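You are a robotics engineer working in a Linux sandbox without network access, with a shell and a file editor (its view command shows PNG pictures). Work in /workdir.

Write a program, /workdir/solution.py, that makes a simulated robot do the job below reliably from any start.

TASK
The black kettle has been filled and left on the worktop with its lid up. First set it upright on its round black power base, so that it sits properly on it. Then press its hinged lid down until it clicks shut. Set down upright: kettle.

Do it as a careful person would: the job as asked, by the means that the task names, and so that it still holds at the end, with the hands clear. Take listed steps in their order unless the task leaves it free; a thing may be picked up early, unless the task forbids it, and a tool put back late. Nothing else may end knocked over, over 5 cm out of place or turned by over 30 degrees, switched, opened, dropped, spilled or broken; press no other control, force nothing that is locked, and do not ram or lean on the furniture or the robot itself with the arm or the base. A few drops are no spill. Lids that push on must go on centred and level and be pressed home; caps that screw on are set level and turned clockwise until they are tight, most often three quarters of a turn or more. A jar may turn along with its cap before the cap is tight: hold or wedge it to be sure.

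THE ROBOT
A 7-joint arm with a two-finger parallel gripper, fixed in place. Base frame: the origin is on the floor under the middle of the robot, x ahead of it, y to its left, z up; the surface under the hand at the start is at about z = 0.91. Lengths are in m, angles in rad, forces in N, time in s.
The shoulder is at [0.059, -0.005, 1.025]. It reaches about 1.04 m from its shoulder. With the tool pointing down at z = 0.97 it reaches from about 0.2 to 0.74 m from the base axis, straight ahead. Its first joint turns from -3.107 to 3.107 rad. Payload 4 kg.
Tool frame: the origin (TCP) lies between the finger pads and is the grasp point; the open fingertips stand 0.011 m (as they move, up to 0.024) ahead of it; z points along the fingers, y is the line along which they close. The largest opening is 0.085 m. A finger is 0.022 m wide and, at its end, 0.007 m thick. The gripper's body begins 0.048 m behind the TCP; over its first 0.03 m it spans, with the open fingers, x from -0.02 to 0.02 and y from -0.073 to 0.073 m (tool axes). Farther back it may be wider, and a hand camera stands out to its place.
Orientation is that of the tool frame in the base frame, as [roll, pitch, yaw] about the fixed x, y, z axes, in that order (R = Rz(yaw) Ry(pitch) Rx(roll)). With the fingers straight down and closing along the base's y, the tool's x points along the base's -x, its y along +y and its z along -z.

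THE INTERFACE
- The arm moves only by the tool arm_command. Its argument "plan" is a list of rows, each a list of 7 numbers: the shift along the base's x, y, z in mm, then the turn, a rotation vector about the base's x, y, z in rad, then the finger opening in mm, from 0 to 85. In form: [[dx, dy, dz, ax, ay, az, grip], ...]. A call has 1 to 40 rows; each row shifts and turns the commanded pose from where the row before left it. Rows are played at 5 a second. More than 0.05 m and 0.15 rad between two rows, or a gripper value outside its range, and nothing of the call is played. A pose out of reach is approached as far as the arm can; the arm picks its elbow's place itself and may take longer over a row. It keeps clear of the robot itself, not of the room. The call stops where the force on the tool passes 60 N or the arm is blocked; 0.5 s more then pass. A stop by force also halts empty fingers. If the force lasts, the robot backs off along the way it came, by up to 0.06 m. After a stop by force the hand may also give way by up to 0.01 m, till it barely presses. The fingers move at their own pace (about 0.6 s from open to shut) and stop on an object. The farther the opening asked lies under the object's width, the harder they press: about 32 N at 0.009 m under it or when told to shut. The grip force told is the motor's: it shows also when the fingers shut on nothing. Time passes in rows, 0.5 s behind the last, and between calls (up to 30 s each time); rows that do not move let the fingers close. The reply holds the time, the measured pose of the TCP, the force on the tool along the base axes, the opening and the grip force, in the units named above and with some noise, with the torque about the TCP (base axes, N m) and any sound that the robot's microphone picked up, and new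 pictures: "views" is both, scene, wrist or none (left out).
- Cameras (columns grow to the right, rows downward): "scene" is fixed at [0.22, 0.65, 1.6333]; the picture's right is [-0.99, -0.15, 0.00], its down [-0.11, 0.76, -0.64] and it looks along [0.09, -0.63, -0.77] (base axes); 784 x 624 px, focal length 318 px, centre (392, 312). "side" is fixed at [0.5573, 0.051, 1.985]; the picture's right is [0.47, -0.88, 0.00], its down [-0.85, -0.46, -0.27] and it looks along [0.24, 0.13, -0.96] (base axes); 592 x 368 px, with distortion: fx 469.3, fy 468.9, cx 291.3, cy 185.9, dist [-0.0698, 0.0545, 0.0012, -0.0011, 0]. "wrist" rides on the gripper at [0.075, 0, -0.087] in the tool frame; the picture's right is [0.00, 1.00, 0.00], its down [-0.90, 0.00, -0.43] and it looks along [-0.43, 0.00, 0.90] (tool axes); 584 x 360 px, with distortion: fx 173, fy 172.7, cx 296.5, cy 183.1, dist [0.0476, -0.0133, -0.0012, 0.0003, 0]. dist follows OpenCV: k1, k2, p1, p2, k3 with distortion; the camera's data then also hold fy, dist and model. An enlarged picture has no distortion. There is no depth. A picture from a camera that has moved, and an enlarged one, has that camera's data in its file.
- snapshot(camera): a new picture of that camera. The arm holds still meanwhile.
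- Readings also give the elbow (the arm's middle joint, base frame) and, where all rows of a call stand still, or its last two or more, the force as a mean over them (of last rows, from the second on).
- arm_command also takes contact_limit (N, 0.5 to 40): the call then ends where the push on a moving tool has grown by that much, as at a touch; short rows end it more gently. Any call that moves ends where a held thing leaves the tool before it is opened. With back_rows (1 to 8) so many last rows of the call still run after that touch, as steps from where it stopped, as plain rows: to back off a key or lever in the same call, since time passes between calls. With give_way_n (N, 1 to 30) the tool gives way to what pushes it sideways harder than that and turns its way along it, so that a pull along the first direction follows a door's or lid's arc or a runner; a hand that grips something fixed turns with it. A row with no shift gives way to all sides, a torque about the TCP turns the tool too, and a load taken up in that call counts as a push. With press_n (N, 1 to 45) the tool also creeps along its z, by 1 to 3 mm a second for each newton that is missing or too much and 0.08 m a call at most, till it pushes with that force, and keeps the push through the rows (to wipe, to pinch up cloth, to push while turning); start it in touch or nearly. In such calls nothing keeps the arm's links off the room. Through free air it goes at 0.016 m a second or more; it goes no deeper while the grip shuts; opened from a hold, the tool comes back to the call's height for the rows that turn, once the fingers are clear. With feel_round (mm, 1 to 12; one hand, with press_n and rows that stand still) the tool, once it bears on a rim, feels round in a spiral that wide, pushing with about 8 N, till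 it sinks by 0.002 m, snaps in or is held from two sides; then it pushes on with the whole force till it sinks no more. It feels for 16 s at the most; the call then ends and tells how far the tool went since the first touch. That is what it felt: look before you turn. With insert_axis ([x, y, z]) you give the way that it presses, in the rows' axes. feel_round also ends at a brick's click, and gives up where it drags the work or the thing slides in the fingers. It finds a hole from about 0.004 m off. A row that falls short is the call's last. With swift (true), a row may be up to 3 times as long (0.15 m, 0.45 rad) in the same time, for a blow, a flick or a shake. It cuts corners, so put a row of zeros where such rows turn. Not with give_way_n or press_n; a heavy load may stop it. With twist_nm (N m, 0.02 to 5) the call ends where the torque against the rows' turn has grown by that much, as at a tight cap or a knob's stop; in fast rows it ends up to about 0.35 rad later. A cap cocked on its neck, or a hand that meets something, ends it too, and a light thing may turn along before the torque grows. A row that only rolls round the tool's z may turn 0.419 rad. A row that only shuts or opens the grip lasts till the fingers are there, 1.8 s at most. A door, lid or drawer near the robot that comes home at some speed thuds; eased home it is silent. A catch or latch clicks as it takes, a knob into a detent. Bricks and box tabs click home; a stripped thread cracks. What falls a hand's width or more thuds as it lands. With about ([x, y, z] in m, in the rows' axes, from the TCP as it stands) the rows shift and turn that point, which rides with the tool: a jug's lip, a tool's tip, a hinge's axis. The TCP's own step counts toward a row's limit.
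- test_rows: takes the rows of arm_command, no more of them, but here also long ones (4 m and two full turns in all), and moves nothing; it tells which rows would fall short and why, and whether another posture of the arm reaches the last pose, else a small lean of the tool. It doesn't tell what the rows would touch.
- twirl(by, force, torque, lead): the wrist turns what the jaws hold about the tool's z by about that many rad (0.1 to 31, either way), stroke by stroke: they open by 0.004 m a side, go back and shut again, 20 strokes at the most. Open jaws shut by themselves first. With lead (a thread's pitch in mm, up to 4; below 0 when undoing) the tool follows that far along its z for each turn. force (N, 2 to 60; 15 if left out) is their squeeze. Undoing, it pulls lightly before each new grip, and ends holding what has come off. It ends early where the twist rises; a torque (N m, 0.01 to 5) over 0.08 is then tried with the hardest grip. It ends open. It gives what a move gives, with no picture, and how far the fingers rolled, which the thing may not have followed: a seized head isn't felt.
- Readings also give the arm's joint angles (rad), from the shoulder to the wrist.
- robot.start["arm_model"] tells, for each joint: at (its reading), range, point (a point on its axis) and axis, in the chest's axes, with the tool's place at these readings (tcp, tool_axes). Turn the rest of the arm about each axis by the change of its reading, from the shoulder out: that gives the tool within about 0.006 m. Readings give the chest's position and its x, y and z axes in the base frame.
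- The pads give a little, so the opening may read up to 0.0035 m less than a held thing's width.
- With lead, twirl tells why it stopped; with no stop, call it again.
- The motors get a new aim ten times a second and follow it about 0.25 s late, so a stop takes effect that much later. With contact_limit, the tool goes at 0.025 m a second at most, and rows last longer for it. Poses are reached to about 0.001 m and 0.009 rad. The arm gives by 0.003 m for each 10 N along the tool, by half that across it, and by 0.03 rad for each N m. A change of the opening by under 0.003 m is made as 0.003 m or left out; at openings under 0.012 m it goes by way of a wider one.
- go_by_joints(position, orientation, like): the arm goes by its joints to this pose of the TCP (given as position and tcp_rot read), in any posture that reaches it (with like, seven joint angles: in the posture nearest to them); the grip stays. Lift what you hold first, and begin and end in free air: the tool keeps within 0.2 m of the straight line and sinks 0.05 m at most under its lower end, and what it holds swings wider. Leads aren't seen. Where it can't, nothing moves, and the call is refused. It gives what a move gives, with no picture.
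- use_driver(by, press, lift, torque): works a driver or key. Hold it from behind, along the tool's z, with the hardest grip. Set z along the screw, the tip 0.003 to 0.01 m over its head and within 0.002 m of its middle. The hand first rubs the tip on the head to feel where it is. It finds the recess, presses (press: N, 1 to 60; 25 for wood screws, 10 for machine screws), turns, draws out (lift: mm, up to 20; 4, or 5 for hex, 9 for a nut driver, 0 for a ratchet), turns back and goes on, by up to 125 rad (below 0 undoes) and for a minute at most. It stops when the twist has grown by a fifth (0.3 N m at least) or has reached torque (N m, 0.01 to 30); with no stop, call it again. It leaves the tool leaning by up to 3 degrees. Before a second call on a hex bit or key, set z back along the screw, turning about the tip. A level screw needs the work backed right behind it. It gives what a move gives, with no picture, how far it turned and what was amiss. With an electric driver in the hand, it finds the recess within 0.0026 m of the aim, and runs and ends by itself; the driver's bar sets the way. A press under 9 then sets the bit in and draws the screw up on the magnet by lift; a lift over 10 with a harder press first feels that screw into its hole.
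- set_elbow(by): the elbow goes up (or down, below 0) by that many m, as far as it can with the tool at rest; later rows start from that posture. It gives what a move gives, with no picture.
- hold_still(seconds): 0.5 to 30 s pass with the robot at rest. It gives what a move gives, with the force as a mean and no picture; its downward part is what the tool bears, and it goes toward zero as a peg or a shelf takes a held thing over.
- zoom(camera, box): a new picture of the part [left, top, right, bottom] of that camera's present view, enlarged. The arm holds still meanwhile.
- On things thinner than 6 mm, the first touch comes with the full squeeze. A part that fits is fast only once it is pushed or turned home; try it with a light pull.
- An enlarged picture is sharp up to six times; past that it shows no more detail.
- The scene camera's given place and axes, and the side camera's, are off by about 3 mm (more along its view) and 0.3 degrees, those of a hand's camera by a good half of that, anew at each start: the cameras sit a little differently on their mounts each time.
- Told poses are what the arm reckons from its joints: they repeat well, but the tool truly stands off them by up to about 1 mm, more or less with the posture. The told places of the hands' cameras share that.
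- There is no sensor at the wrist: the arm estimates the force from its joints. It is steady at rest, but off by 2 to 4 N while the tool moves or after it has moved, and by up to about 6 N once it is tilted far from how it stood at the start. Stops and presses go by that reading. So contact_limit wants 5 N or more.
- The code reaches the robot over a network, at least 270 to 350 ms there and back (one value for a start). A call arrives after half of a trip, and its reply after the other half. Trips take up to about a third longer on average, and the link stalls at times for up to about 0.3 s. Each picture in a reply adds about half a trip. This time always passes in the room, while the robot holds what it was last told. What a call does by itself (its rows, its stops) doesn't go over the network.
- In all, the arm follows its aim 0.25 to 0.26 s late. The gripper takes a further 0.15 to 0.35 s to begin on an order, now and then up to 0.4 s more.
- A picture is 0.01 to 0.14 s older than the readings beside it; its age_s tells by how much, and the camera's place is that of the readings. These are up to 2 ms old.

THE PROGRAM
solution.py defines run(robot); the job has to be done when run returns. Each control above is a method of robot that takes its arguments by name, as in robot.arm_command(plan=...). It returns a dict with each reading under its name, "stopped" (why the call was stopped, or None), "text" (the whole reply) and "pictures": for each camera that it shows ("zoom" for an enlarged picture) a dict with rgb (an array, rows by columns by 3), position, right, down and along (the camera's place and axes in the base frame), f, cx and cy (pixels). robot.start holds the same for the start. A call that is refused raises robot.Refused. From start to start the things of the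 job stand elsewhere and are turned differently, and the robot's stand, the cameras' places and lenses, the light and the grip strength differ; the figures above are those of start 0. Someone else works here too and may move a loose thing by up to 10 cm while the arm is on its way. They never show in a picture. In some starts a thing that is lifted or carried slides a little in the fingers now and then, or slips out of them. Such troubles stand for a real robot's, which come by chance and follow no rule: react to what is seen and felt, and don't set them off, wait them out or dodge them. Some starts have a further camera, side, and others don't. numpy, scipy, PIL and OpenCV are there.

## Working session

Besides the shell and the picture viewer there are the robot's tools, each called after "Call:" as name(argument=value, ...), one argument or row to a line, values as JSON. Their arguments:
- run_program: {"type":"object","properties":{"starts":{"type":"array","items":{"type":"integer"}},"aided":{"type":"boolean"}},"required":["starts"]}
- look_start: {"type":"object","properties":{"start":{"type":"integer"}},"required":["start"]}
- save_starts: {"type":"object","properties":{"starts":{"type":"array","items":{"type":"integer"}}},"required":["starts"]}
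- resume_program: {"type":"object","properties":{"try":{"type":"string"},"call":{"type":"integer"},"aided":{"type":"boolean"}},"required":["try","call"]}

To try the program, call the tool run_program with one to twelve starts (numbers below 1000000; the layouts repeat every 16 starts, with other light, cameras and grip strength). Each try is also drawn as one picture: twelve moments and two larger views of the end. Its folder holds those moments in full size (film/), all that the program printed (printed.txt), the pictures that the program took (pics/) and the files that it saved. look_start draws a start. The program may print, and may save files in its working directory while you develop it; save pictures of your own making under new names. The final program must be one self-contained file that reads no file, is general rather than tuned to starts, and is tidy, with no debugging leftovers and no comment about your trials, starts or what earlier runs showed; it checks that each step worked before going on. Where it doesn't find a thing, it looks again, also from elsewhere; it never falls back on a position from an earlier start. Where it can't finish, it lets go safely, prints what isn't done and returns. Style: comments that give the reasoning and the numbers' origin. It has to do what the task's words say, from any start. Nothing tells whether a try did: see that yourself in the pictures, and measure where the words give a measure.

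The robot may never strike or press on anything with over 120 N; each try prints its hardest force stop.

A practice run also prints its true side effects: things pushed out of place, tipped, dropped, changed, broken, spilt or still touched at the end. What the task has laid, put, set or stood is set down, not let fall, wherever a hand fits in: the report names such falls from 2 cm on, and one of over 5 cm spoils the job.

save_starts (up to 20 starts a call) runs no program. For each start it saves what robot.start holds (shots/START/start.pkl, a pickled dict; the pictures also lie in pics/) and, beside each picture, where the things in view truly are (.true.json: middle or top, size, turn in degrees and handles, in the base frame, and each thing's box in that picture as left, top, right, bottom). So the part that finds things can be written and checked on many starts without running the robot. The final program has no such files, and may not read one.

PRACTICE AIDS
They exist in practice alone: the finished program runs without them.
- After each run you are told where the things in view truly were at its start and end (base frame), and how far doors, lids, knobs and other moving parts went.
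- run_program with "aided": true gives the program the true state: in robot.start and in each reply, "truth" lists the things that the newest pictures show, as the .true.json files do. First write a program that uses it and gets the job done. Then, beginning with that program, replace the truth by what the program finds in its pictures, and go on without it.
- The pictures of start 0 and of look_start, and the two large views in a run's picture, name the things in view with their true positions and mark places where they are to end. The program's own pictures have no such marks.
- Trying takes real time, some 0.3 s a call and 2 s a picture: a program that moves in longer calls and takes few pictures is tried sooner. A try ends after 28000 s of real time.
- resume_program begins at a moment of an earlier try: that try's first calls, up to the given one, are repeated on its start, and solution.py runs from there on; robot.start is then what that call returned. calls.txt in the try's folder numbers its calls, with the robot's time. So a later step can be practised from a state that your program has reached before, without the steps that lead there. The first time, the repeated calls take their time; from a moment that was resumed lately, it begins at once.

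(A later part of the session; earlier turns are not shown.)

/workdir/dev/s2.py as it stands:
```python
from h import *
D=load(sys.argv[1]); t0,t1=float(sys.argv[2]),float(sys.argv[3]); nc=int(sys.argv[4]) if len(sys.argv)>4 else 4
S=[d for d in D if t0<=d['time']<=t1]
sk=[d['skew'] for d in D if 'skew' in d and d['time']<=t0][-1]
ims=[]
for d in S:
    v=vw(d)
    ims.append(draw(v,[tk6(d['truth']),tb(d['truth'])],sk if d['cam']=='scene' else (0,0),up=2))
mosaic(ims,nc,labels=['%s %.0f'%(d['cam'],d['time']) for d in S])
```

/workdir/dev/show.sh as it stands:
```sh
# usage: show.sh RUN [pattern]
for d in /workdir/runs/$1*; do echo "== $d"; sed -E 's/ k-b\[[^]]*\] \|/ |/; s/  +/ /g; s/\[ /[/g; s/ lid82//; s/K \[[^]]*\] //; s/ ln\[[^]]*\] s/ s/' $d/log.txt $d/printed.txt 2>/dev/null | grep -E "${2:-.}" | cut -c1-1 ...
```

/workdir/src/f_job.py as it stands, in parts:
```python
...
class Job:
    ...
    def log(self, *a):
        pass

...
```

Call:
run_program(
  starts=[32,35,39,40,41,42],
  aided=true,
)

```text
start 32: the program ran to its end; ended at 306 s after 144 calls; force stops 0; side effects: none; picture: runs/036_start32/film.png
truly, at the start (base frame, m): kettle middle [0.781, 0.251, 1.008], turned 135.0 degrees; kettle base top [0.841, -0.134, 0.927], turned 0.0 degrees; kettle lid middle [0.765, 0.266, 1.166], turned to 81.9 degrees (shut 0.0, open 82.0); hob power key middle [0.367, -0.063, 0.916], slid to -0.0 (shut 0.0, open 0.002); hob minus key middle [0.339, -0.091, 0.916], slid to -0.0 (shut 0.0, open 0.002); hob plus key middle [0.31, -0.12, 0.916], slid to -0.0 (shut 0.0, open 0.002); pan lid middle [0.438, -0.269, 1.021], turned -135.0 degrees; hob one zone key middle [0.268, -0.162, 0.916], slid to -0.0 (shut 0.0, open 0.002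); dryer dial middle [0.371, -0.043, 0.762], turned to 0.0 degrees (shut 0.0, open 300.0); dryer water tank middle [0.671, 0.095, 0.762], slid to 0.0 (shut 0.0, open 0.26); saucepan middle [0.422, -0.322, 0.967], turned -107.0 degrees; hob two zone key middle [0.24, -0.19, 0.916], slid to -0.0 (shut 0.0, open 0.002)
truly, at the end (base frame, m): kettle middle [0.831, -0.097, 1.029], turned 102.0 degrees; kettle base top [0.842, -0.133, 0.927], turned -3.0 degrees; kettle lid middle [0.829, -0.124, 1.13], turned to -0.0 degrees (shut 0.0, open 82.0); hob power key middle [0.367, -0.063, 0.916], slid to -0.0 (shut 0.0, open 0.002)
truly, parts that move: kettle lid turns from 0 (shut) to 82 (open) degrees: 81.9 at the start, -0 to 82 on the way, -0 at the end; hob power key slides from 0 (shut) to 2 (open) mm: -0 at the start, -0 to -0 on the way, -0 at the end; hob minus key slides from 0 (shut) to 2 (open) mm: -0 at the start, -0 to -0 on the way, -0 at the end; hob plus key slides from 0 (shut) to 2 (open) mm: -0 at the start, -0 to -0 on the way, -0 at the end; hob one zone key slides from 0 (shut) to 2 (open) mm: -0 at the start, -0 to -0 on the way, -0 at the end; dryer dial turns from 0 (shut) to 300 (open) degrees: 0 at the start, 0 to 0 on the way, 0 at the end; dryer water tank slides from 0 (shut) to 260 (open) mm: 0 at the start, 0 to 0 on the way, 0 at the end; hob two zone key slides from 0 (shut) to 2 (open) mm: -0 at the start, -0 to -0 on the way, -0 at the end
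Done; lean 4.0

start 35: the program ran to its end; ended at 157 s after 74 calls; force stops 0; side effects: none; picture: runs/036_start35/film.png
truly, at the start (base frame, m): kettle middle [0.744, 0.271, 1.008], turned 166.0 degrees; kettle base top [0.805, -0.08, 0.927], turned -67.0 degrees; kettle lid middle [0.723, 0.276, 1.166], turned to 81.9 degrees (shut 0.0, open 82.0); pan lid middle [0.403, -0.233, 1.021], turned -135.0 degrees; pan lid middle [0.608, -0.29, 1.031], turned -135.0 degrees; saucepan middle [0.387, -0.287, 0.967], turned -107.0 degrees; hob power key middle [0.332, -0.028, 0.916], slid to -0.0 (shut 0.0, open 0.002); stew pan middle [0.608, -0.29, 0.964], turned -135.0 degrees; hob minus key middle [0.303, -0.056, 0.916], slid to -0.0 (shut 0.0, open 0.002); hob plus key middle [0.275, -0.084, 0.916], slid to -0.0 (shut 0.0, open 0.002); hob one zone key middle [0.233, -0.127, 0.916], slid to -0.0 (shut 0.0, open 0.002); hob two zone key middle [0.204, -0.155, 0.916], slid to -0.0 (shut 0.0, open 0.002); hob three zone key middle [0.176, -0.183, 0.916], slid to -0.0 (shut 0.0, open 0.002); kettle base middle [0.805, -0.08, 0.921], turned -67.0 degrees; dryer dial middle [0.336, -0.008, 0.762], turned to 0.0 degrees (shut 0.0, open 300.0); hob four zone key middle [0.148, -0.211, 0.916], slid to -0.0 (shut 0.0, open 0.002)
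truly, at the end (base frame, m): kettle middle [0.787, -0.058, 1.024], turned 125.0 degrees; kettle base top [0.805, -0.08, 0.927], turned -67.0 degrees; kettle lid middle [0.803, -0.082, 1.125], turned to -0.0 degrees (shut 0.0, open 82.0); hob power key middle [0.332, -0.028, 0.916], slid to -0.0 (shut 0.0, open 0.002); pan lid middle [0.403, -0.233, 1.021], turned -135.0 degrees; hob minus key middle [0.303, -0.056, 0.916], slid to -0.0 (shut 0.0, open 0.002)
truly, parts that move: kettle lid turns from 0 (shut) to 82 (open) degrees: 81.9 at the start, -0 to 82 on the way, -0 at the end; hob power key slides from 0 (shut) to 2 (open) mm: -0 at the start, -0 to -0 on the way, -0 at the end; hob minus key slides from 0 (shut) to 2 (open) mm: -0 at the start, -0 to -0 on the way, -0 at the end; hob plus key slides from 0 (shut) to 2 (open) mm: -0 at the start, -0 to -0 on the way, -0 at the end; hob one zone key slides from 0 (shut) to 2 (open) mm: -0 at the start, -0 to -0 on the way, -0 at the end; hob two zone key slides from 0 (shut) to 2 (open) mm: -0 at the start, -0 to -0 on the way, -0 at the end; hob three zone key slides from 0 (shut) to 2 (open) mm: -0 at the start, -0 to -0 on the way, -0 at the end; dryer dial turns from 0 (shut) to 300 (open) degrees: 0 at the start, 0 to 0 on the way, 0 at the end
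Done; lean 0.5

start 39: the program ran to its end; ended at 205 s after 97 calls; force stops 0; side effects: none; picture: runs/036_start39/film.png
truly, at the start (base frame, m): kettle middle [0.634, 0.078, 1.008], turned -169.0 degrees; kettle base top [0.893, -0.135, 0.927], turned 144.0 degrees; kettle lid middle [0.613, 0.074, 1.166], turned to 81.9 degrees (shut 0.0, open 82.0); kettle switch middle [0.593, 0.169, 0.932], turned to -0.0 degrees (shut 0.0, open 14.0); hob power key middle [0.332, -0.028, 0.916], slid to -0.0 (shut 0.0, open 0.002); pan lid middle [0.403, -0.233, 1.021], turned -135.0 degrees; hob minus key middle [0.303, -0.056, 0.916], slid to -0.0 (shut 0.0, open 0.002); hob plus key middle [0.275, -0.084, 0.916], slid to -0.0 (shut 0.0, open 0.002); saucepan middle [0.387, -0.287, 0.967], turned -107.0 degrees; pan lid middle [0.608, -0.29, 1.031], turned -135.0 degrees; hob one zone key middle [0.233, -0.127, 0.916], slid to -0.0 (shut 0.0, open 0.002); stew pan middle [0.608, -0.29, 0.964], turned -135.0 degrees; hob two zone key middle [0.204, -0.155, 0.916], slid to -0.0 (shut 0.0, open 0.002); dryer dial middle [0.336, -0.008, 0.762], turned to 0.0 degrees (shut 0.0, open 300.0); dryer water tank middle [0.636, 0.131, 0.762], slid to 0.0 (shut 0.0, open 0.26); hob three zone key middle [0.176, -0.183, 0.916], slid to -0.0 (shut 0.0, open 0.002)
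truly, at the end (base frame, m): kettle middle [0.885, -0.104, 1.024], turned 104.0 degrees; kettle base top [0.893, -0.135, 0.927], turned 144.0 degrees; kettle lid middle [0.891, -0.132, 1.125], turned to -0.0 degrees (shut 0.0, open 82.0); toaster browning dial middle [0.892, 0.119, 0.948], turned to 100.0 degrees (shut 0.0, open 250.0)
truly, parts that move: kettle lid turns from 0 (shut) to 82 (open) degrees: 81.9 at the start, -0 to 82 on the way, -0 at the end; kettle switch turns from 0 (shut) to 14 (open) degrees: -0 at the start, -0 to -0 on the way, 0 at the end; hob power key slides from 0 (shut) to 2 (open) mm: -0 at the start, -0 to -0 on the way, -0 at the end; hob minus key slides from 0 (shut) to 2 (open) mm: -0 at the start, -0 to -0 on the way, -0 at the end; hob plus key slides from 0 (shut) to 2 (open) mm: -0 at the start, -0 to -0 on the way, -0 at the end; hob one zone key slides from 0 (shut) to 2 (open) mm: -0 at the start, -0 to -0 on the way, -0 at the end; hob two zone key slides from 0 (shut) to 2 (open) mm: -0 at the start, -0 to -0 on the way, -0 at the end; dryer dial turns from 0 (shut) to 300 (open) degrees: 0 at the start, 0 to 0 on the way, 0 at the end
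Done; lean 1.3

start 40: the program ran to its end; ended at 239 s after 105 calls; force stops 0; side effects: none; picture: runs/036_start40/film.png
truly, at the start (base frame, m): kettle middle [0.785, 0.226, 1.008], turned 105.0 degrees; kettle base top [0.856, -0.115, 0.927], turned -169.0 degrees; kettle lid middle [0.779, 0.246, 1.166], turned to 81.9 degrees (shut 0.0, open 82.0); hob power key middle [0.402, -0.098, 0.916], slid to -0.0 (shut 0.0, open 0.002); hob minus key middle [0.374, -0.127, 0.916], slid to -0.0 (shut 0.0, open 0.002); hob plus key middle [0.346, -0.155, 0.916], slid to -0.0 (shut 0.0, open 0.002); hob one zone key middle [0.303, -0.197, 0.916], slid to -0.0 (shut 0.0, open 0.002); pan lid middle [0.474, -0.304, 1.021], turned -135.0 degrees; dryer dial middle [0.407, -0.079, 0.762], turned to 0.0 degrees (shut 0.0, open 300.0); dryer water tank middle [0.707, 0.06, 0.762], slid to 0.0 (shut 0.0, open 0.26); hob two zone key middle [0.275, -0.226, 0.916], slid to -0.0 (shut 0.0, open 0.002); saucepan middle [0.457, -0.357, 0.967], turned -107.0 degrees
truly, at the end (base frame, m): kettle middle [0.844, -0.091, 1.024], turned 115.0 degrees; kettle base top [0.856, -0.115, 0.927], turned -169.0 degrees; kettle lid middle [0.856, -0.116, 1.125], turned to -0.0 degrees (shut 0.0, open 82.0); hob power key middle [0.402, -0.098, 0.916], slid to -0.0 (shut 0.0, open 0.002)
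truly, parts that move: kettle lid turns from 0 (shut) to 82 (open) degrees: 81.9 at the start, -0 to 81.9 on the way, -0 at the end; hob power key slides from 0 (shut) to 2 (open) mm: -0 at the start, -0 to -0 on the way, -0 at the end; hob minus key slides from 0 (shut) to 2 (open) mm: -0 at the start, -0 to -0 on the way, -0 at the end; hob plus key slides from 0 (shut) to 2 (open) mm: -0 at the start, -0 to -0 on the way, -0 at the end; hob one zone key slides from 0 (shut) to 2 (open) mm: -0 at the start, -0 to -0 on the way, -0 at the end; dryer dial turns from 0 (shut) to 300 (open) degrees: 0 at the start, 0 to 0 on the way, 0 at the end; dryer water tank slides from 0 (shut) to 260 (open) mm: 0 at the start, 0 to 0 on the way, 0 at the end; hob two zone key slides from 0 (shut) to 2 (open) mm: -0 at the start, -0 to -0 on the way, -0 at the end
Done; lean 0.7

start 41: the program ran to its end; ended at 251 s after 118 calls; force stops 0; side effects: none; picture: runs/036_start41/film.png
truly, at the start (base frame, m): kettle middle [0.615, 0.059, 1.008], turned -59.0 degrees; kettle base top [0.845, -0.165, 0.927], turned -50.0 degrees; kettle lid middle [0.627, 0.04, 1.166], turned to 81.9 degrees (shut 0.0, open 82.0); hob power key middle [0.332, -0.098, 0.916], slid to -0.0 (shut 0.0, open 0.002); hob minus key middle [0.303, -0.127, 0.916], slid to -0.0 (shut 0.0, open 0.002); kettle switch middle [0.545, -0.012, 0.932], turned to -0.0 degrees (shut 0.0, open 14.0); hob plus key middle [0.275, -0.155, 0.916], slid to -0.0 (shut 0.0, open 0.002); hob one zone key middle [0.233, -0.197, 0.916], slid to -0.0 (shut 0.0, open 0.002); pan lid middle [0.403, -0.304, 1.021], turned -135.0 degrees; hob two zone key middle [0.204, -0.226, 0.916], slid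 to -0.0 (shut 0.0, open 0.002); saucepan middle [0.387, -0.357, 0.967], turned -107.0 degrees; hob three zone key middle [0.176, -0.254, 0.916], slid to -0.0 (shut 0.0, open 0.002); pan lid middle [0.608, -0.361, 1.031], turned -135.0 degrees
truly, at the end (base frame, m): kettle middle [0.847, -0.135, 1.024], turned 84.0 degrees; kettle base top [0.845, -0.165, 0.927], turned -50.0 degrees; kettle lid middle [0.843, -0.163, 1.125], turned to -0.0 degrees (shut 0.0, open 82.0)
truly, parts that move: kettle lid turns from 0 (shut) to 82 (open) degrees: 81.9 at the start, -0 to 81.9 on the way, -0 at the end; hob power key slides from 0 (shut) to 2 (open) mm: -0 at the start, -0 to -0 on the way, -0 at the end; hob minus key slides from 0 (shut) to 2 (open) mm: -0 at the start, -0 to -0 on the way, -0 at the end; kettle switch turns from 0 (shut) to 14 (open) degrees: -0 at the start, -0 to -0 on the way, 0 at the end; hob plus key slides from 0 (shut) to 2 (open) mm: -0 at the start, -0 to -0 on the way, -0 at the end; hob one zone key slides from 0 (shut) to 2 (open) mm: -0 at the start, -0 to -0 on the way, -0 at the end; hob two zone key slides from 0 (shut) to 2 (open) mm: -0 at the start, -0 to -0 on the way, -0 at the end; hob three zone key slides from 0 (shut) to 2 (open) mm: -0 at the start, -0 to -0 on the way, -0 at the end
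Done; lean 0.1

start 42: the program ran to its end; ended at 193 s after 91 calls; force stops 0; side effects: none; picture: runs/036_start42/film.png
truly, at the start (base frame, m): kettle middle [0.668, 0.201, 1.008], turned -71.0 degrees; kettle base top [0.756, -0.107, 0.927], turned -52.0 degrees; kettle lid middle [0.675, 0.18, 1.166], turned to 81.9 degrees (shut 0.0, open 82.0); kettle switch middle [0.584, 0.147, 0.932], turned to -0.0 degrees (shut 0.0, open 14.0); hob power key middle [0.332, -0.098, 0.916], slid to -0.0 (shut 0.0, open 0.002); hob minus key middle [0.303, -0.127, 0.916], slid to -0.0 (shut 0.0, open 0.002); hob plus key middle [0.275, -0.155, 0.916], slid to -0.0 (shut 0.0, open 0.002); kettle base middle [0.756, -0.107, 0.921], turned -52.0 degrees; dryer water tank middle [0.636, 0.06, 0.762], slid to 0.0 (shut 0.0, open 0.26); pan lid middle [0.403, -0.304, 1.021], turned -135.0 degrees; dryer dial middle [0.336, -0.079, 0.762], turned to 0.0 degrees (shut 0.0, open 300.0); hob one zone key middle [0.233, -0.197, 0.916], slid to -0.0 (shut 0.0, open 0.002); toaster browning dial middle [0.892, 0.048, 0.948], turned to 100.0 degrees (shut 0.0, open 250.0)
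truly, at the end (base frame, m): kettle middle [0.743, -0.077, 1.024], turned 107.0 degrees; kettle base top [0.756, -0.107, 0.927], turned -52.0 degrees; kettle lid middle [0.751, -0.104, 1.125], turned to -0.0 degrees (shut 0.0, open 82.0); hob power key middle [0.332, -0.098, 0.916], slid to -0.0 (shut 0.0, open 0.002); hob minus key middle [0.303, -0.127, 0.916], slid to -0.0 (shut 0.0, open 0.002)
truly, parts that move: kettle lid turns from 0 (shut) to 82 (open) degrees: 81.9 at the start, -0 to 81.9 on the way, -0 at the end; kettle switch turns from 0 (shut) to 14 (open) degrees: -0 at the start, -0 to -0 on the way, 0 at the end; hob power key slides from 0 (shut) to 2 (open) mm: -0 at the start, -0 to -0 on the way, -0 at the end; hob minus key slides from 0 (shut) to 2 (open) mm: -0 at the start, -0 to -0 on the way, -0 at the end; hob plus key slides from 0 (shut) to 2 (open) mm: -0 at the start, -0 to -0 on the way, -0 at the end; dryer water tank slides from 0 (shut) to 260 (open) mm: 0 at the start, 0 to 0 on the way, 0 at the end; dryer dial turns from 0 (shut) to 300 (open) degrees: 0 at the start, 0 to 0 on the way, 0 at the end; hob one zone key slides from 0 (shut) to 2 (open) mm: -0 at the start, -0 to -0 on the way, -0 at the end
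Done; lean 1.2
```

```bash
cd /workdir && cat > dev/brief.py <<'E'
import sys,glob,re
for pat in sys.argv[1:]:
  for d in sorted(glob.glob(f'/workdir/runs/{pat}*')):
    L=open(d+'/log.txt').read().splitlines(); out=[]; holds=0
    for i,l in enumerate(L):
        w=l.split()
        if not w or w[0]=='swing': continue
        if w[0]=='STOP':
            if 'as much as was asked' not in l: out.append('STOP(%s)'%l.split(':')[1][:22])
        elif w[0]=='REFUSED': out.append('R')
        elif w[0].startswith('heard'): out.append(' '.join(w[1:]))
        elif w[1]=='hold': holds+=1; out.append('h')
        elif w[1] in('find','kettle','ready'): out.append(w[1][0])
        elif w[1] in('down','base'):
            m=re.search(r'k-b(\[[^]]*\])',l); t=re.search(r'T k-b(\[[^]]*\]) ln(\[[^]]*\])',l); s=re.search(r' s([\d.]+) B s([\d.]+)',l); ln=re.search(r' ln(\[[^]]*\])',l)
            out.append('%s@%.0f%s'%(w[1],float(w[0]),re.sub(r'\s+',' ',m[1]+ln[1]+(' T'+t[1]+t[2] if t else '')).replace('[ ','[')))
        elif w[1] in ('survey','swivelled','pushed'): out.append(w[1])
        else: out.append(' '.join(w[1:]))
    print('==',d.split('/')[-1],re.sub(r'(h )+',lambda m:'h%d '%(len(m[0])//2),' '.join(out)),open(d+'/printed.txt').read().strip())
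E
python3 dev/brief.py 036
```

```text
== 036_start32 survey f k base@22[-39 363 0][-0. 0.] T[-37 363 0][0.1 0.3] route [-162.0, 132.0, 120.0] [-46.0, 37.0, 120.0] [16.0, 17.0, 120.0] 1.0 r h11 down@89[0 1 19][1.3 0.5] T[-3 -1 22][2.5 1.2] f k base@113[-4 3 20][1.5 3.7] T[-4 0 21][1.9 3.5] route [-162.0, 132.0, 110.0] [-46.0, 37.0, 110.0] 0.0 R r h3 down@160[-159 130 -1][1. 0.2] T[-160 132 2][1.3 0.4] f k base@180[-162 132 0][-0. -0.] T[-160 133 0][0. 0.1] route [-153.0, 137.0, 106.0] [-54.0, 24.0, 106.0] [16.0, 17.0, 106.0] 1.0 r h9 down@236[2 2 20][0.4 0.8] T[1 1 23][1.5 1.8] f k base@259[3 7 20][-0.2 4.2] T[3 6 21][0.3 4. ] r pushed click 285.2 pressed 1.0 -1.01 11.9 12.0 f f k base@304[4 4 18][1. 3.9] T[2 5 22][1.2 3.9] Done; lean 4.0
== 036_start35 survey f k base@23[-29 344 0][0. -0.] T[-31 343 0][0. -0.1] route [-170.0, 122.0, 124.0] [-48.0, 35.0, 124.0] 0.0 r h10 down@87[0 -1 18][0.4 0.3] T[1 -6 18][1.3 0.1] f k base@110[-2 0 18][-0.3 -0.2] T[0 -3 16][-0.2 0.1] r pushed click 134.9 pressed 1.0 -3.36 7.4 9.0 f f k base@154[-2 -1 17][-0.1 -0.5] T[0 -3 16][-0.2 0.1] Done; lean 0.5
== 036_start39 survey f k base@26[-227 219 0][-0. -0.] T[-228 219 0][-0.2 -0.2] swivel -24.17 30.61 41.21 r swivelled f k base@63[-226 225 0][-0. 0.] T[-226 226 0][-0.1 -0. ] route [-159.0, 111.0, 106.0] [-59.0, -1.0, 106.0] 0.0 r h9 down@129[-2 0 18][0.7 -0. ] T[2 1 17][0.7 0.6] f k base@152[1 4 13][-1. 0.2] T[-1 0 16][-0.1 -0. ] r pushed click 181.1 pressed 1.0 -0.63 13.9 18.0 f f k base@203[-1 3 13][-1.1 -0.5] T[-1 0 16][-0.1 -0. ] Done; lean 1.3
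== 036_start40 survey f k base@23[-60 309 0][0. -0.] T[-63 311 0][-0. 0.1] route [-165.0, 128.0, 117.0] [-47.0, 36.0, 117.0] 0.0 r h3 down@73[-62 313 34][1.9 1.3] T[-56 314 22][-2.3 -17.3] STOP( the held thing left t) f k base@97[-51 327 0][0. -0.] T[-52 326 0][-0. 0.] route [-165.0, 128.0, 117.0] [-47.0, 36.0, 117.0] 0.0 r h9 down@162[3 0 20][0.7 0.3] T[3 -6 18][1.4 0.2] STOP( the held thing left t) f k base@190[2 -2 17][-0.1 0. ] T[2 -3 16][-0.1 0. ] r pushed click 215.4 pressed 1.0 -3.36 7.9 9.0 f f k base@237[3 -2 17][0.2 0.7] T[2 -5 16][0.2 -0.1] Done; lean 0.7
== 036_start41 survey f k base@25[-247 254 0][-0. -0.] T[-247 251 0][0.1 0. ] swivel -70.57 -41.11 51.06 r swivelled f k base@61[-265 253 0][-0. -0.] T[-266 250 0][-0.1 0. ] swivel -61.18 -61.47 50.68 r swivelled f k base@97[-271 271 0][0. 0.] T[-271 269 0][0.1 0.1] route [-153.0, 118.0, 83.0] [-59.0, 1.0, 83.0] 0.0 r h9 down@165[1 -1 15][0.7 0.2] T[-1 -1 18][1.2 -0. ] f k base@195[-5 3 17][-0.4 0.2] T[-1 -1 16][0. 0.1] r pushed click 226.6 pressed 1.0 -4.54 17.1 21.0 f f k base@249[-4 1 16][0.1 -0. ] T[-1 -1 16][0. 0.1] Done; lean 0.1
== 036_start42 survey f k base@23[-98 339 0][-0. -0.] T[-98 338 0][0.2 0.1] swivel -94.33 -81.65 50.22 r swivelled f k base@61[-121 340 0][-0. -0.] T[-122 340 0][0.2 0.1] route [-140.0, 156.0, 106.0] [-40.0, 44.0, 106.0] 0.0 r h9 down@125[1 0 14][0.5 0.1] T[-4 -2 18][1.4 0.5] f k base@148[-3 1 17][0.5 -0.2] T[-4 0 16][0.1 -0. ] r pushed click 171.7 pressed 1.0 -2.83 8.3 9.0 f f k base@190[-1 -1 15][1.2 0.3] T[-4 0 16][0.1 -0. ] Done; lean 1.2
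```

```bash
cd /workdir && sh dev/show.sh 036_start40 | grep -vE "swing \[|find" | cut -c1-165 | sed -n '5,34p'; sed -n '14,36p' runs/036_start40/calls.txt | tr '\n' ';'; cd dev;  python3 s2.py 036_start40 30 80 4
```

```text
 22.6 route [-165.0, 128.0, 117.0] [-47.0, 36.0, 117.0] 0.0
 37.8 ready y105 s0.60 B s0.75 | eK[5 -3 0] ey0.2 eB[0 -3] T k-b[-63 311 0] ln[-0. 0.1] by-169 | F[0 2 3] g47.3/0 q[-0.2 1. -1.3 1.8 2.2 1.1 -1.5]
 51.8 hold y104 s0.64 B s0.71 | eK[0 1 3] ey-0.2 eB[6 -5] T k-b[-61 306 35] ln[0.8 0.3] by-169 n103 | F[0 0 -12] g45.2/17 q[-0.1 1. -1.3 1.5 2. 0.9 -0.8]
 57.3 hold y121 s0.34 B s0.75 | eK[12 -5 1] ey-1.1 eB[7 -6] T k-b[-113 222 8] ln[-4.1 -3.5] by-169 n75 | F[-1 2 -11] g49.3/23 q[-0.5 0.9 -1.4 1.9 2.1 0.7 -0.9]
 62.7 hold y117 s0.11 B s0.17 | eK[-7 -25 18] ey-26.3 eB[7 -6] T k-b[-161 152 18] ln[-7.2 -11.4] by-169 n26 | F[0 2 -8] g43.5/17 q[-0.9 0.8 -1.6 2.1 2. 0.7 -0.9]
 STOP stopped in row 7: the force on the tool changed by as much as was asked; the commanded pos
 73.2 down y105 s0.11 B s0.17 | eK[1 -8 12] ey-23.5 eB[7 -6] T k-b[-56 314 22] ln[-2.3 -17.3] by-169 | F[-1 1 -7] g40.0/17
 STOP stopped in row 5: the held thing left the tool; the commanded pose is now the measured one
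 92.4 kettle y115 s0.45 B s0.17 | eK[4 -2 0] ey-0.3 eB[7 -6] T k-b[-52 326 0] ln[-0. 0.] by-169 | F[-2 3 2] g47.3/0
 96.6 base y115 s0.45 B s0.70 | eK[4 -2 0] ey-0.3 eB[3 -3] T k-b[-52 326 0] ln[-0. 0.] by-169 | F[-1 2 2] g47.3/0
 96.6 route [-165.0, 128.0, 117.0] [-47.0, 36.0, 117.0] 0.0
111.4 ready y115 s0.61 B s0.70 | eK[4 -1 0] ey0.0 eB[3 -3] T k-b[-52 326 0] ln[-0. 0.] by-169 | F[0 0 2] g47.3/0 q[-0.3 0.9 -1.3 1.9 2.2 0.8 -1.4]
126.6 hold y121 s0.33 B s0.73 | eK[9 -3 2] ey-0.7 eB[6 -4] T k-b[-48 333 19] ln[-3.4 -2.4] by-169 n103 | F[-1 2 -12] g49.6/22 q[-0.2 0.9 -1.1 1.5 1.9 0.6 -0.8]
132.1 hold y120 s0.45 B s0.76 | eK[8 -3 0] ey0.2 eB[6 -5] T k-b[-110 231 33] ln[-3.1 -2.1] by-169 n76 | F[0 2 -11] g49.6/22 q[-0.5 0.7 -1.2 1.8 2. 0.6 -0.9]
136.8 hold y117 s0.66 B s0.57 | eK[5 -1 4] ey0.5 eB[8 -4] T k-b[-171 129 37] ln[-1.8 -1.2] by-169 n25 | F[0 3 -12] g49.6/21 q[-0.8 0.7 -1.4 2.1 2.2 0.5 -1.1]
140.4 hold y115 s0.71 B s0.61 | eK[4 -1 4] ey-0.2 eB[9 -4] T k-b[-144 103 30] ln[-0.7 -0.4] by-169 n27 | F[-1 2 -12] g49.3/21 q[-0.8 0.8 -1.4 2. 2.3 0.5 -1. ]
143.9 hold y115 s0.70 B s0.59 | eK[4 0 4] ey-0.1 eB[8 -4] T k-b[-111 78 31] ln[0.5 -0.1] by-169 n28 | F[0 1 -12] g49.3/21 q[-0.9 0.8 -1.3 2. 2.3 0.4 -0.9]
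147.3 hold y117 s0.72 B s0.51 | eK[4 -1 5] ey-0.0 eB[9 -3] T k-b[-77 57 31] ln[-0.1 -0.2] by-169 n23 | F[-1 2 -12] g49.3/21 q[-0.9 0.8 -1.2 1.8 2.3 0.2 -0.9]
150.8 hold y117 s0.68 B s0.54 | eK[5 1 4] ey0.5 eB[9 -4] T k-b[-44 32 29] ln[-0.3 -0.2] by-169 n24 | F[0 1 -11] g49.3/20 q[-0.8 0.8 -1.1 1.7 2.2 0.1 -0.8]
154.6 hold y117 s0.72 B s0.35 | eK[5 1 4] ey0.1 eB[7 -3] T k-b[-20 15 32] ln[-0.1 -0.2] by-169 n22 | F[0 0 -12] g49.3/21 q[-0.8 0.8 -1. 1.6 2.2 -0. -0.8]
157.7 hold y118 s0.74 B s0.66 | eK[5 0 3] ey0.3 eB[7 -4] T k-b[5 -3 30] ln[0.1 0. ] by-169 n52 | F[-1 2 -12] g49.3/20 q[-0.7 0.8 -0.8 1.5 2.3 -0.1 -0.9]
 STOP stopped in row 13: the force on the tool changed by as much as was asked; the commanded po
161.7 down y118 s0.74 B s0.66 | eK[7 3 2] ey1.5 eB[7 -4] T k-b[3 -6 18] ln[1.4 0.2] by-169 | F[-1 2 -7] g49.3/19
 STOP stopped in row 3: the held thing left the tool; the commanded pose is now the measured one
182.5 kettle y116 s0.43 B s0.66 | eK[7 -1 1] ey0.9 eB[7 -4] T k-b[2 -3 16] ln[-0.1 0. ] by-169 | F[-1 2 2] g46.7/0
189.5 base y116 s0.50 B s0.65 | eK[6 -2 1] ey0.9 eB[5 -3] T k-b[2 -3 16] ln[-0.1 0. ] by-169 | F[-1 1 2] g46.7/0
196.2 ready y115 s0.50 B s0.65 | eK[4 0 0] ey-0.5 eB[5 -3] T k-b[2 -3 16] ln[-0.1 0. ] by-169 | F[0 2 1] g0.0/17 q[1.7 -0.8 1.5 1.6 0.1 0.4 0.8]
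204.7 pushed y115 s0.50 B s0.65 | eK[4 0 0] ey-0.5 eB[5 -3] T k-b[2 -3 16] ln[-0.1 0. ] by-169 lid3 | F[-1 1 2] g0.0/17 q[2.1 -1. 1.8 1.2 0.2 0.6 0.8]
 STOP stopped in row 13: the force on the tool changed by as much as was asked; the commanded po
 heard: click 215.4
14 34.7 s go_by_joints;15 37.8 s arm_command;16 38.1 s zoom;17 38.7 s zoom;18 40.1 s arm_command;19 43.2 s arm_command;20 45.7 s arm_command;21 48.1 s arm_command;22 51.8 s arm_command;23 52.1 s zoom;24 57.3 s arm_command;25 57.8 s zoom;26 62.7 s arm_command;27 63.1 s zoom;28 71.0 s arm_command;29 73.2 s arm_command;30 75.5 s arm_command;31 77.6 s arm_command;32 80.3 s arm_command;33 83.8 s arm_command;34 90.1 s go_by_joints;35 92.4 s go_by_joints;36 92.9 s zoom;
```

View /workdir/m.png

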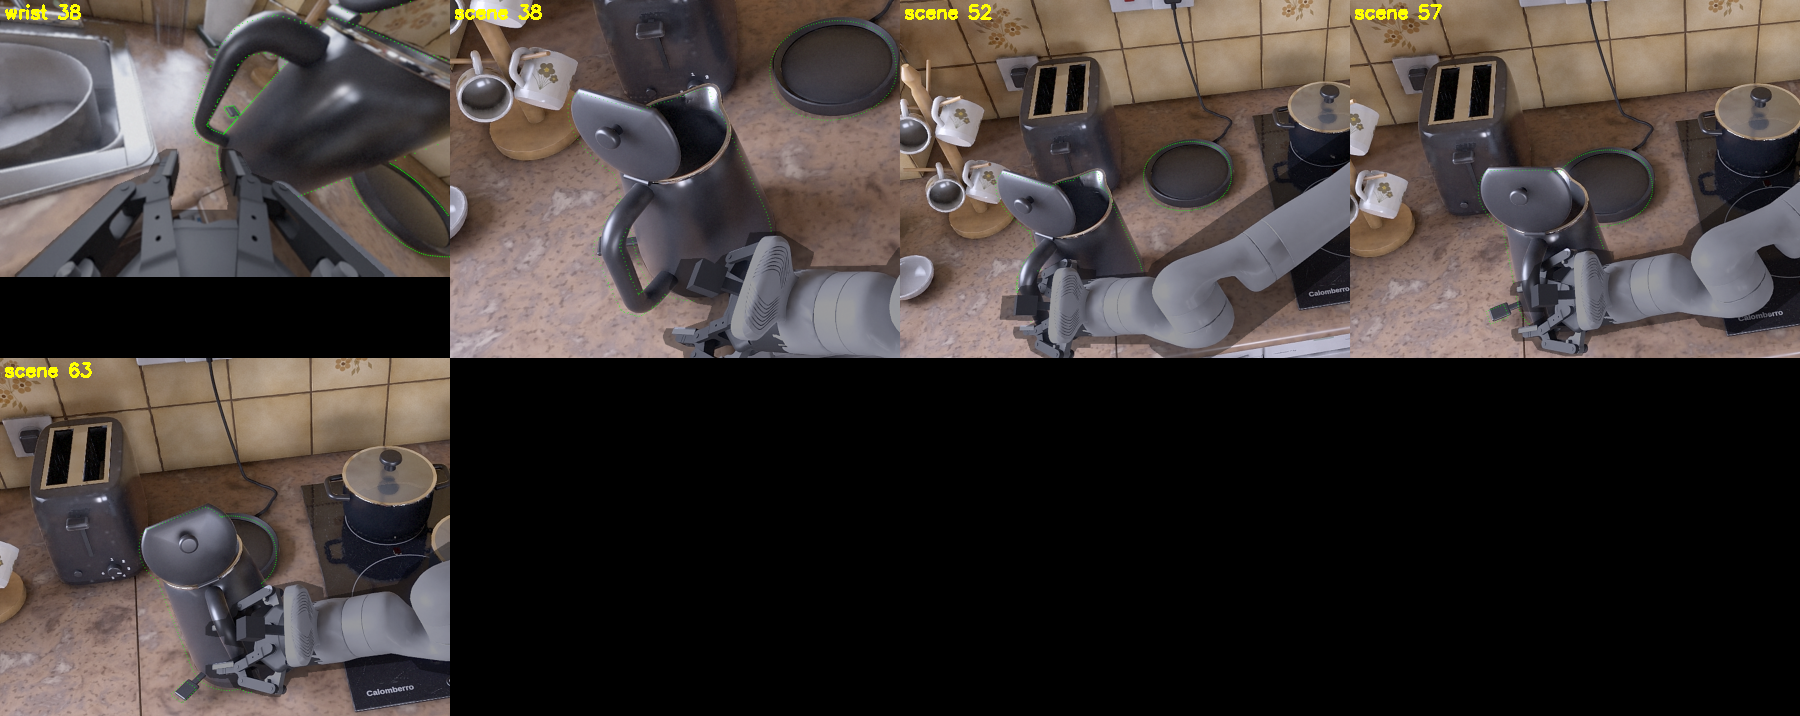

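```bash
cd /workdir && cat > dev/grips.py <<'E'
import glob,re,sys,numpy as np
np.set_printoptions(precision=1,suppress=True,linewidth=200)
def vec(s): return np.array(s.split(),float)
for d in sorted(glob.glob('/workdir/runs/0*')):
    if int(d.split('/')[-1][:3])<int(sys.argv[1]): continue
    f=glob.glob(d+'/log.txt')+glob.glob(d+'/printed.txt')
    rows=[]
    for l in open(f[0]):
        m=re.match(r'\s*([\d.]+) (ready|hold|down|lost)\s.* y(-?\d+) .*eK\[([^]]*)\] ey(\S+) .*T k-b\[([^]]*)\] ln\[([^]]*)\].* g([\d.]+)/(\d+)',l)
        if m: rows.append((m[2],float(m[3]),vec(m[4]),float(m[5]),vec(m[6]),vec(m[7]),float(m[8]),int(m[9]),float(m[1])))
    for i,r in enumerate(rows[:-1]):
        if r[0]=='ready' and rows[i+1][0]=='hold':
            H=[]
            for h in rows[i+1:]:
                if h[0]!='hold': break
                H.append(h)
            y=np.radians(r[1]); e=r[2]; dep=e[0]*np.sin(y)-e[1]*np.cos(y); rad=e[0]*np.cos(y)+e[1]*np.sin(y)
            print('%-12s t%3d dep%+.0f rad%+.0f z%+.0f | z0 %2d dz%2d dyaw%+3.0f ln%s g%.1f/%d |'%(d.split('/')[-1],r[8],dep,rad,e[2],r[4][2],H[0][4][2]-r[4][2],((H[0][1]-H[0][3])-(r[1]-r[3])+180)%360-180,H[0][5],H[0][6],H[0][7]),' '.join('%.0f/%d'%(h[6],h[4][2]) for h in H[1:9]))
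E
python3 dev/grips.py 17
```

```text
017_start3   t 34 dep+1 rad+0 z+0 | z0  0 dz12 dyaw +0 ln[1.4 0.6] g44.3/20 | 41/4
017_start8   t 31 dep+4 rad-2 z+0 | z0  0 dz16 dyaw +2 ln[1.6 0.6] g44.7/19 | 45/31 45/33
018_start3   t 34 dep+1 rad+0 z+0 | z0  0 dz 6 dyaw +0 ln[-0.2  1.5] g44.3/22 | 44/29 44/20
019_start13  t 35 dep+1 rad+0 z+0 | z0  0 dz37 dyaw +2 ln[1.3 1. ] g45.1/20 | 45/32 45/33 45/31 44/23 44/22 43/24 44/28
019_start14  t 30 dep+1 rad+2 z+0 | z0  0 dz37 dyaw +1 ln[ 2.3 -0.5] g44.4/19 | 45/28 45/28 45/27 45/25 44/24 44/26 44/27 44/26
020_start13  t 36 dep+1 rad+0 z+0 | z0  0 dz36 dyaw +3 ln[0.9 1.2] g45.1/20 | 45/35 45/36 45/38 45/37 45/25 45/24 45/23 45/21
020_start14  t 30 dep+1 rad+2 z+0 | z0  0 dz37 dyaw +1 ln[ 2.4 -0.6] g44.1/19 | 46/21 45/44 45/38 45/33 45/32 45/33 45/30 45/29
020_start2   t 31 dep-2 rad+0 z+0 | z0  0 dz37 dyaw -1 ln[ 1.4 -0.5] g44.8/19 | 45/33 45/43 45/43 46/41 46/36 46/44 45/35 45/37
023_start13  t 39 dep+1 rad+0 z+0 | z0  0 dz39 dyaw +1 ln[1.2 0.5] g44.9/18 | 45/37 45/35 45/30 46/32 46/29 46/30 46/30 46/29
023_start2   t 32 dep-2 rad+1 z+0 | z0  0 dz38 dyaw +0 ln[ 1.4 -0.3] g44.8/19 | 46/21 42/18
023_start2   t 99 dep-1 rad+1 z+0 | z0  0 dz37 dyaw +0 ln[ 0.6 -1.1] g45.6/18 | 46/30 46/27 46/28 46/28 46/28 46/28 46/27 46/29
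023_start7   t 76 dep+0 rad+0 z+0 | z0  0 dz40 dyaw -1 ln[ 1.7 -0.1] g44.1/21 | 44/40 44/34 44/35 44/35 44/36 44/35 44/36 44/35
023_start7   t165 dep-3 rad+3 z+1 | z0 16 dz20 dyaw -0 ln[ 2.2 -0.2] g43.1/22 | 43/47 43/43
023_start7   t234 dep-1 rad+0 z+0 | z0  0 dz41 dyaw -0 ln[2.5 0.1] g43.1/21 | 43/39 43/28 43/28 43/27 43/28 44/27 44/28
023_start7   t319 dep-4 rad+5 z+1 | z0 16 dz23 dyaw -0 ln[ 2.3 -0.3] g43.5/20 | 44/39 44/36
023_start7   t388 dep-1 rad+0 z+0 | z0  0 dz41 dyaw -1 ln[2.4 0.4] g43.5/22 | 44/39 44/28 44/27 44/28 44/27 44/29 44/28
030_start16  t 31 dep-1 rad-0 z+0 | z0  0 dz39 dyaw +2 ln[ 1.4 -0.3] g44.8/18 | 45/40 45/31 45/27 45/27 45/27 45/28 45/27 45/28
030_start16  t124 dep+1 rad-1 z+2 | z0 21 dz 2 dyaw -4 ln[1.7 1.3] g44.4/17 | 48/26 47/37
030_start16  t182 dep+0 rad+0 z+0 | z0  0 dz39 dyaw +1 ln[ 1.8 -0.7] g44.4/19 | 44/38 45/28 45/28 45/28 45/28 45/27 45/29
030_start16  t263 dep-0 rad-1 z+2 | z0 21 dz17 dyaw -4 ln[3.2 2. ] g44.1/18 | 44/33 45/36
030_start16  t323 dep-1 rad-1 z+0 | z0  0 dz39 dyaw +0 ln[ 1.7 -0.5] g44.8/18 | 45/35 45/29 45/27 45/28 45/28 45/28 45/28
030_start16  t404 dep+1 rad+1 z+2 | z0 21 dz 3 dyaw -5 ln[1.1 1.8] g44.4/18 | 45/48 45/30
030_start16  t462 dep-0 rad-1 z+0 | z0  0 dz38 dyaw +1 ln[ 1.4 -0.5] g44.4/18 | 45/37 45/27
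030_start16  t519 dep-0 rad+1 z+1 | z0 19 dz14 dyaw-10 ln[12.7  4.6] g44.8/18 | 45/45
030_start16  t583 dep-0 rad-1 z+0 | z0  0 dz22 dyaw +1 ln[ 1.3 -0.3] g45.5/26 | 45/38 45/37 45/29 45/30 45/29 45/28 45/28 45/29
030_start16  t671 dep+1 rad-1 z+2 | z0 20 dz17 dyaw -4 ln[2.4 1.7] g44.4/18 | 45/28 45/37
030_start16  t730 dep-1 rad+0 z+0 | z0  0 dz19 dyaw +3 ln[ 1.1 -0.2] g45.1/22 | 45/42 45/29 45/28 45/31 45/28 45/29 45/29
030_start16  t811 dep-1 rad+2 z+1 | z0 21 dz 3 dyaw -5 ln[-0.2  1.2] g44.1/17 | 45/42 44/35
030_start17  t 76 dep+0 rad-0 z+0 | z0  0 dz41 dyaw +0 ln[ 2.1 -0.1] g43.9/21 | 44/43 44/36 44/35 44/32 44/33 44/32 44/31 44/32
030_start20  t 36 dep+3 rad-3 z+0 | z0  0 dz43 dyaw -0 ln[2.6 1.8] g44.0/20 | 44/35 44/34 44/33 44/32 44/34 44/32 44/34 44/33
030_start22  t 84 dep-0 rad+1 z+0 | z0  0 dz43 dyaw -0 ln[3.2 1.2] g43.2/24 | 43/38 43/34 43/30 43/29 43/30 43/28 43/30 43/28
030_start25  t125 dep+3 rad+3 z+0 | z0  0 dz41 dyaw +1 ln[2.5 1.3] g44.5/21 | 44/31 44/39 44/43 44/34 44/40 44/38 44/36 44/37
030_start25  t219 dep+3 rad+4 z+1 | z0 16 dz22 dyaw +2 ln[ 1.9 -0. ] g43.2/20 | 44/39 44/38
030_start25  t296 dep+2 rad+3 z+0 | z0  0 dz39 dyaw +2 ln[2.  0.8] g43.9/21 | 44/40 44/28 44/28 44/30 44/27 44/29 44/28
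030_start25  t389 dep+6 rad+5 z+1 | z0 16 dz21 dyaw +2 ln[1.2 0.7] g43.2/19 | 43/33 44/36
030_start25  t461 dep+3 rad+3 z+0 | z0  0 dz36 dyaw -1 ln[2.4 1.1] g43.9/20 | 44/35 43/29 44/27 44/30 44/26 44/28 44/29 44/28
030_start25  t556 dep+5 rad+4 z+1 | z0 16 dz20 dyaw +2 ln[ 1.8 -0. ] g43.2/19 | 44/22 44/43
030_start25  t632 dep+2 rad+4 z+0 | z0  0 dz33 dyaw +2 ln[2.1 1.2] g43.9/21 | 44/38 44/28 44/27 43/22 44/29 44/28 44/27
030_start25  t724 dep+5 rad+4 z+1 | z0 16 dz 4 dyaw +6 ln[0.3 0.6] g44.7/23 | 44/41 44/40
030_start25  t789 dep+2 rad+4 z+0 | z0  0 dz43 dyaw +2 ln[2.6 0.7] g44.5/20 | 44/36 44/37 44/36 44/35 44/35 44/36 44/33
034_start21  t 33 dep+1 rad-0 z+0 | z0  0 dz41 dyaw +0 ln[1.5 1.1] g44.5/23 | 44/36 44/34 44/37 44/36 44/36 44/34 44/35 44/16
034_start27  t 34 dep+0 rad-0 z+0 | z0  0 dz34 dyaw -2 ln[1.7 0.7] g45.1/20 | 45/33 45/38 45/37 45/37 45/40 45/39 45/39 45/39
034_start28  t 78 dep+1 rad-1 z+0 | z0  0 dz39 dyaw -0 ln[ 2.  -0.2] g43.9/20 | 44/37 44/35 44/35 44/35 44/34 44/35 44/34 44/34
034_start31  t 68 dep-3 rad+1 z+0 | z0  0 dz42 dyaw -0 ln[2.9 0.1] g44.0/18 | 44/36 44/36 44/34 44/34 44/33 44/33 44/34 44/33
035_start18  t 36 dep-1 rad-0 z+0 | z0  0 dz39 dyaw -0 ln[ 1.6 -0.2] g44.5/19 | 44/39 44/38 44/28 44/28 44/28 44/29 44/28 45/29
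035_start29  t 37 dep-1 rad+3 z+0 | z0  0 dz32 dyaw +0 ln[ 1.4 -0.2] g44.4/20 | 45/40 45/37 45/29 45/28 45/30 45/30 45/31 45/30
035_start30  t 32 dep+2 rad-1 z+0 | z0  0 dz40 dyaw +3 ln[1.8 1.2] g44.5/21 | 44/34 44/27 44/27 44/28 44/27 44/27 44/27 44/28
035_start37  t 34 dep-0 rad-1 z+0 | z0  0 dz39 dyaw +2 ln[1.5 0.9] g45.2/21 | 45/35 45/36 45/35 45/35 45/35 45/36 45/39 45/39
035_start37  t129 dep-1 rad-1 z+4 | z0 23 dz 4 dyaw -2 ln[0.9 1.7] g42.8/20 | 43/40 43/38
035_start37  t193 dep+0 rad-2 z+0 | z0  0 dz40 dyaw +0 ln[1.6 0.1] g44.8/20 | 45/34 45/35 45/36 45/34 45/33 45/23 45/18 45/18
036_start32  t 32 dep-1 rad+1 z+0 | z0  0 dz33 dyaw -0 ln[ 1.5 -0.4] g44.5/18 | 44/41 44/37 44/35 44/28 44/22 44/27 44/29 44/28
036_start32  t128 dep+3 rad+3 z-2 | z0 21 dz28 dyaw -4 ln[3.6 1.7] g43.5/19 | 44/48 44/45
036_start32  t189 dep+0 rad+1 z+0 | z0  0 dz35 dyaw +1 ln[ 2.4 -0.1] g43.9/20 | 44/37 44/15 44/28 44/29 44/28 44/29 44/29 44/28
036_start35  t 34 dep+1 rad-1 z+0 | z0  0 dz26 dyaw +1 ln[1.8 1.3] g44.7/23 | 43/35 44/34 44/33 44/32 44/34 44/34 44/34 44/34
036_start39  t 78 dep+1 rad-2 z+0 | z0  0 dz43 dyaw -0 ln[3.8 0.3] g42.8/20 | 43/36 43/32 43/34 43/34 43/34 43/35 43/35 43/33
036_start40  t 37 dep+4 rad-4 z+0 | z0  0 dz35 dyaw -1 ln[0.8 0.3] g45.2/17 | 49/8 44/18
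036_start40  t111 dep+3 rad-3 z+0 | z0  0 dz19 dyaw +7 ln[-3.4 -2.4] g49.6/22 | 50/33 50/37 49/30 49/31 49/31 49/29 49/32 49/30
036_start41  t112 dep+2 rad+0 z+0 | z0  0 dz39 dyaw +2 ln[1.5 0.8] g45.2/18 | 45/35 45/34 45/36 45/37 45/38 45/37 45/37 45/38
036_start42  t 72 dep+1 rad+1 z+0 | z0  0 dz37 dyaw +0 ln[0.5 0.6] g45.6/20 | 46/34 46/37 46/37 46/36 46/37 46/37 46/38 46/39
```

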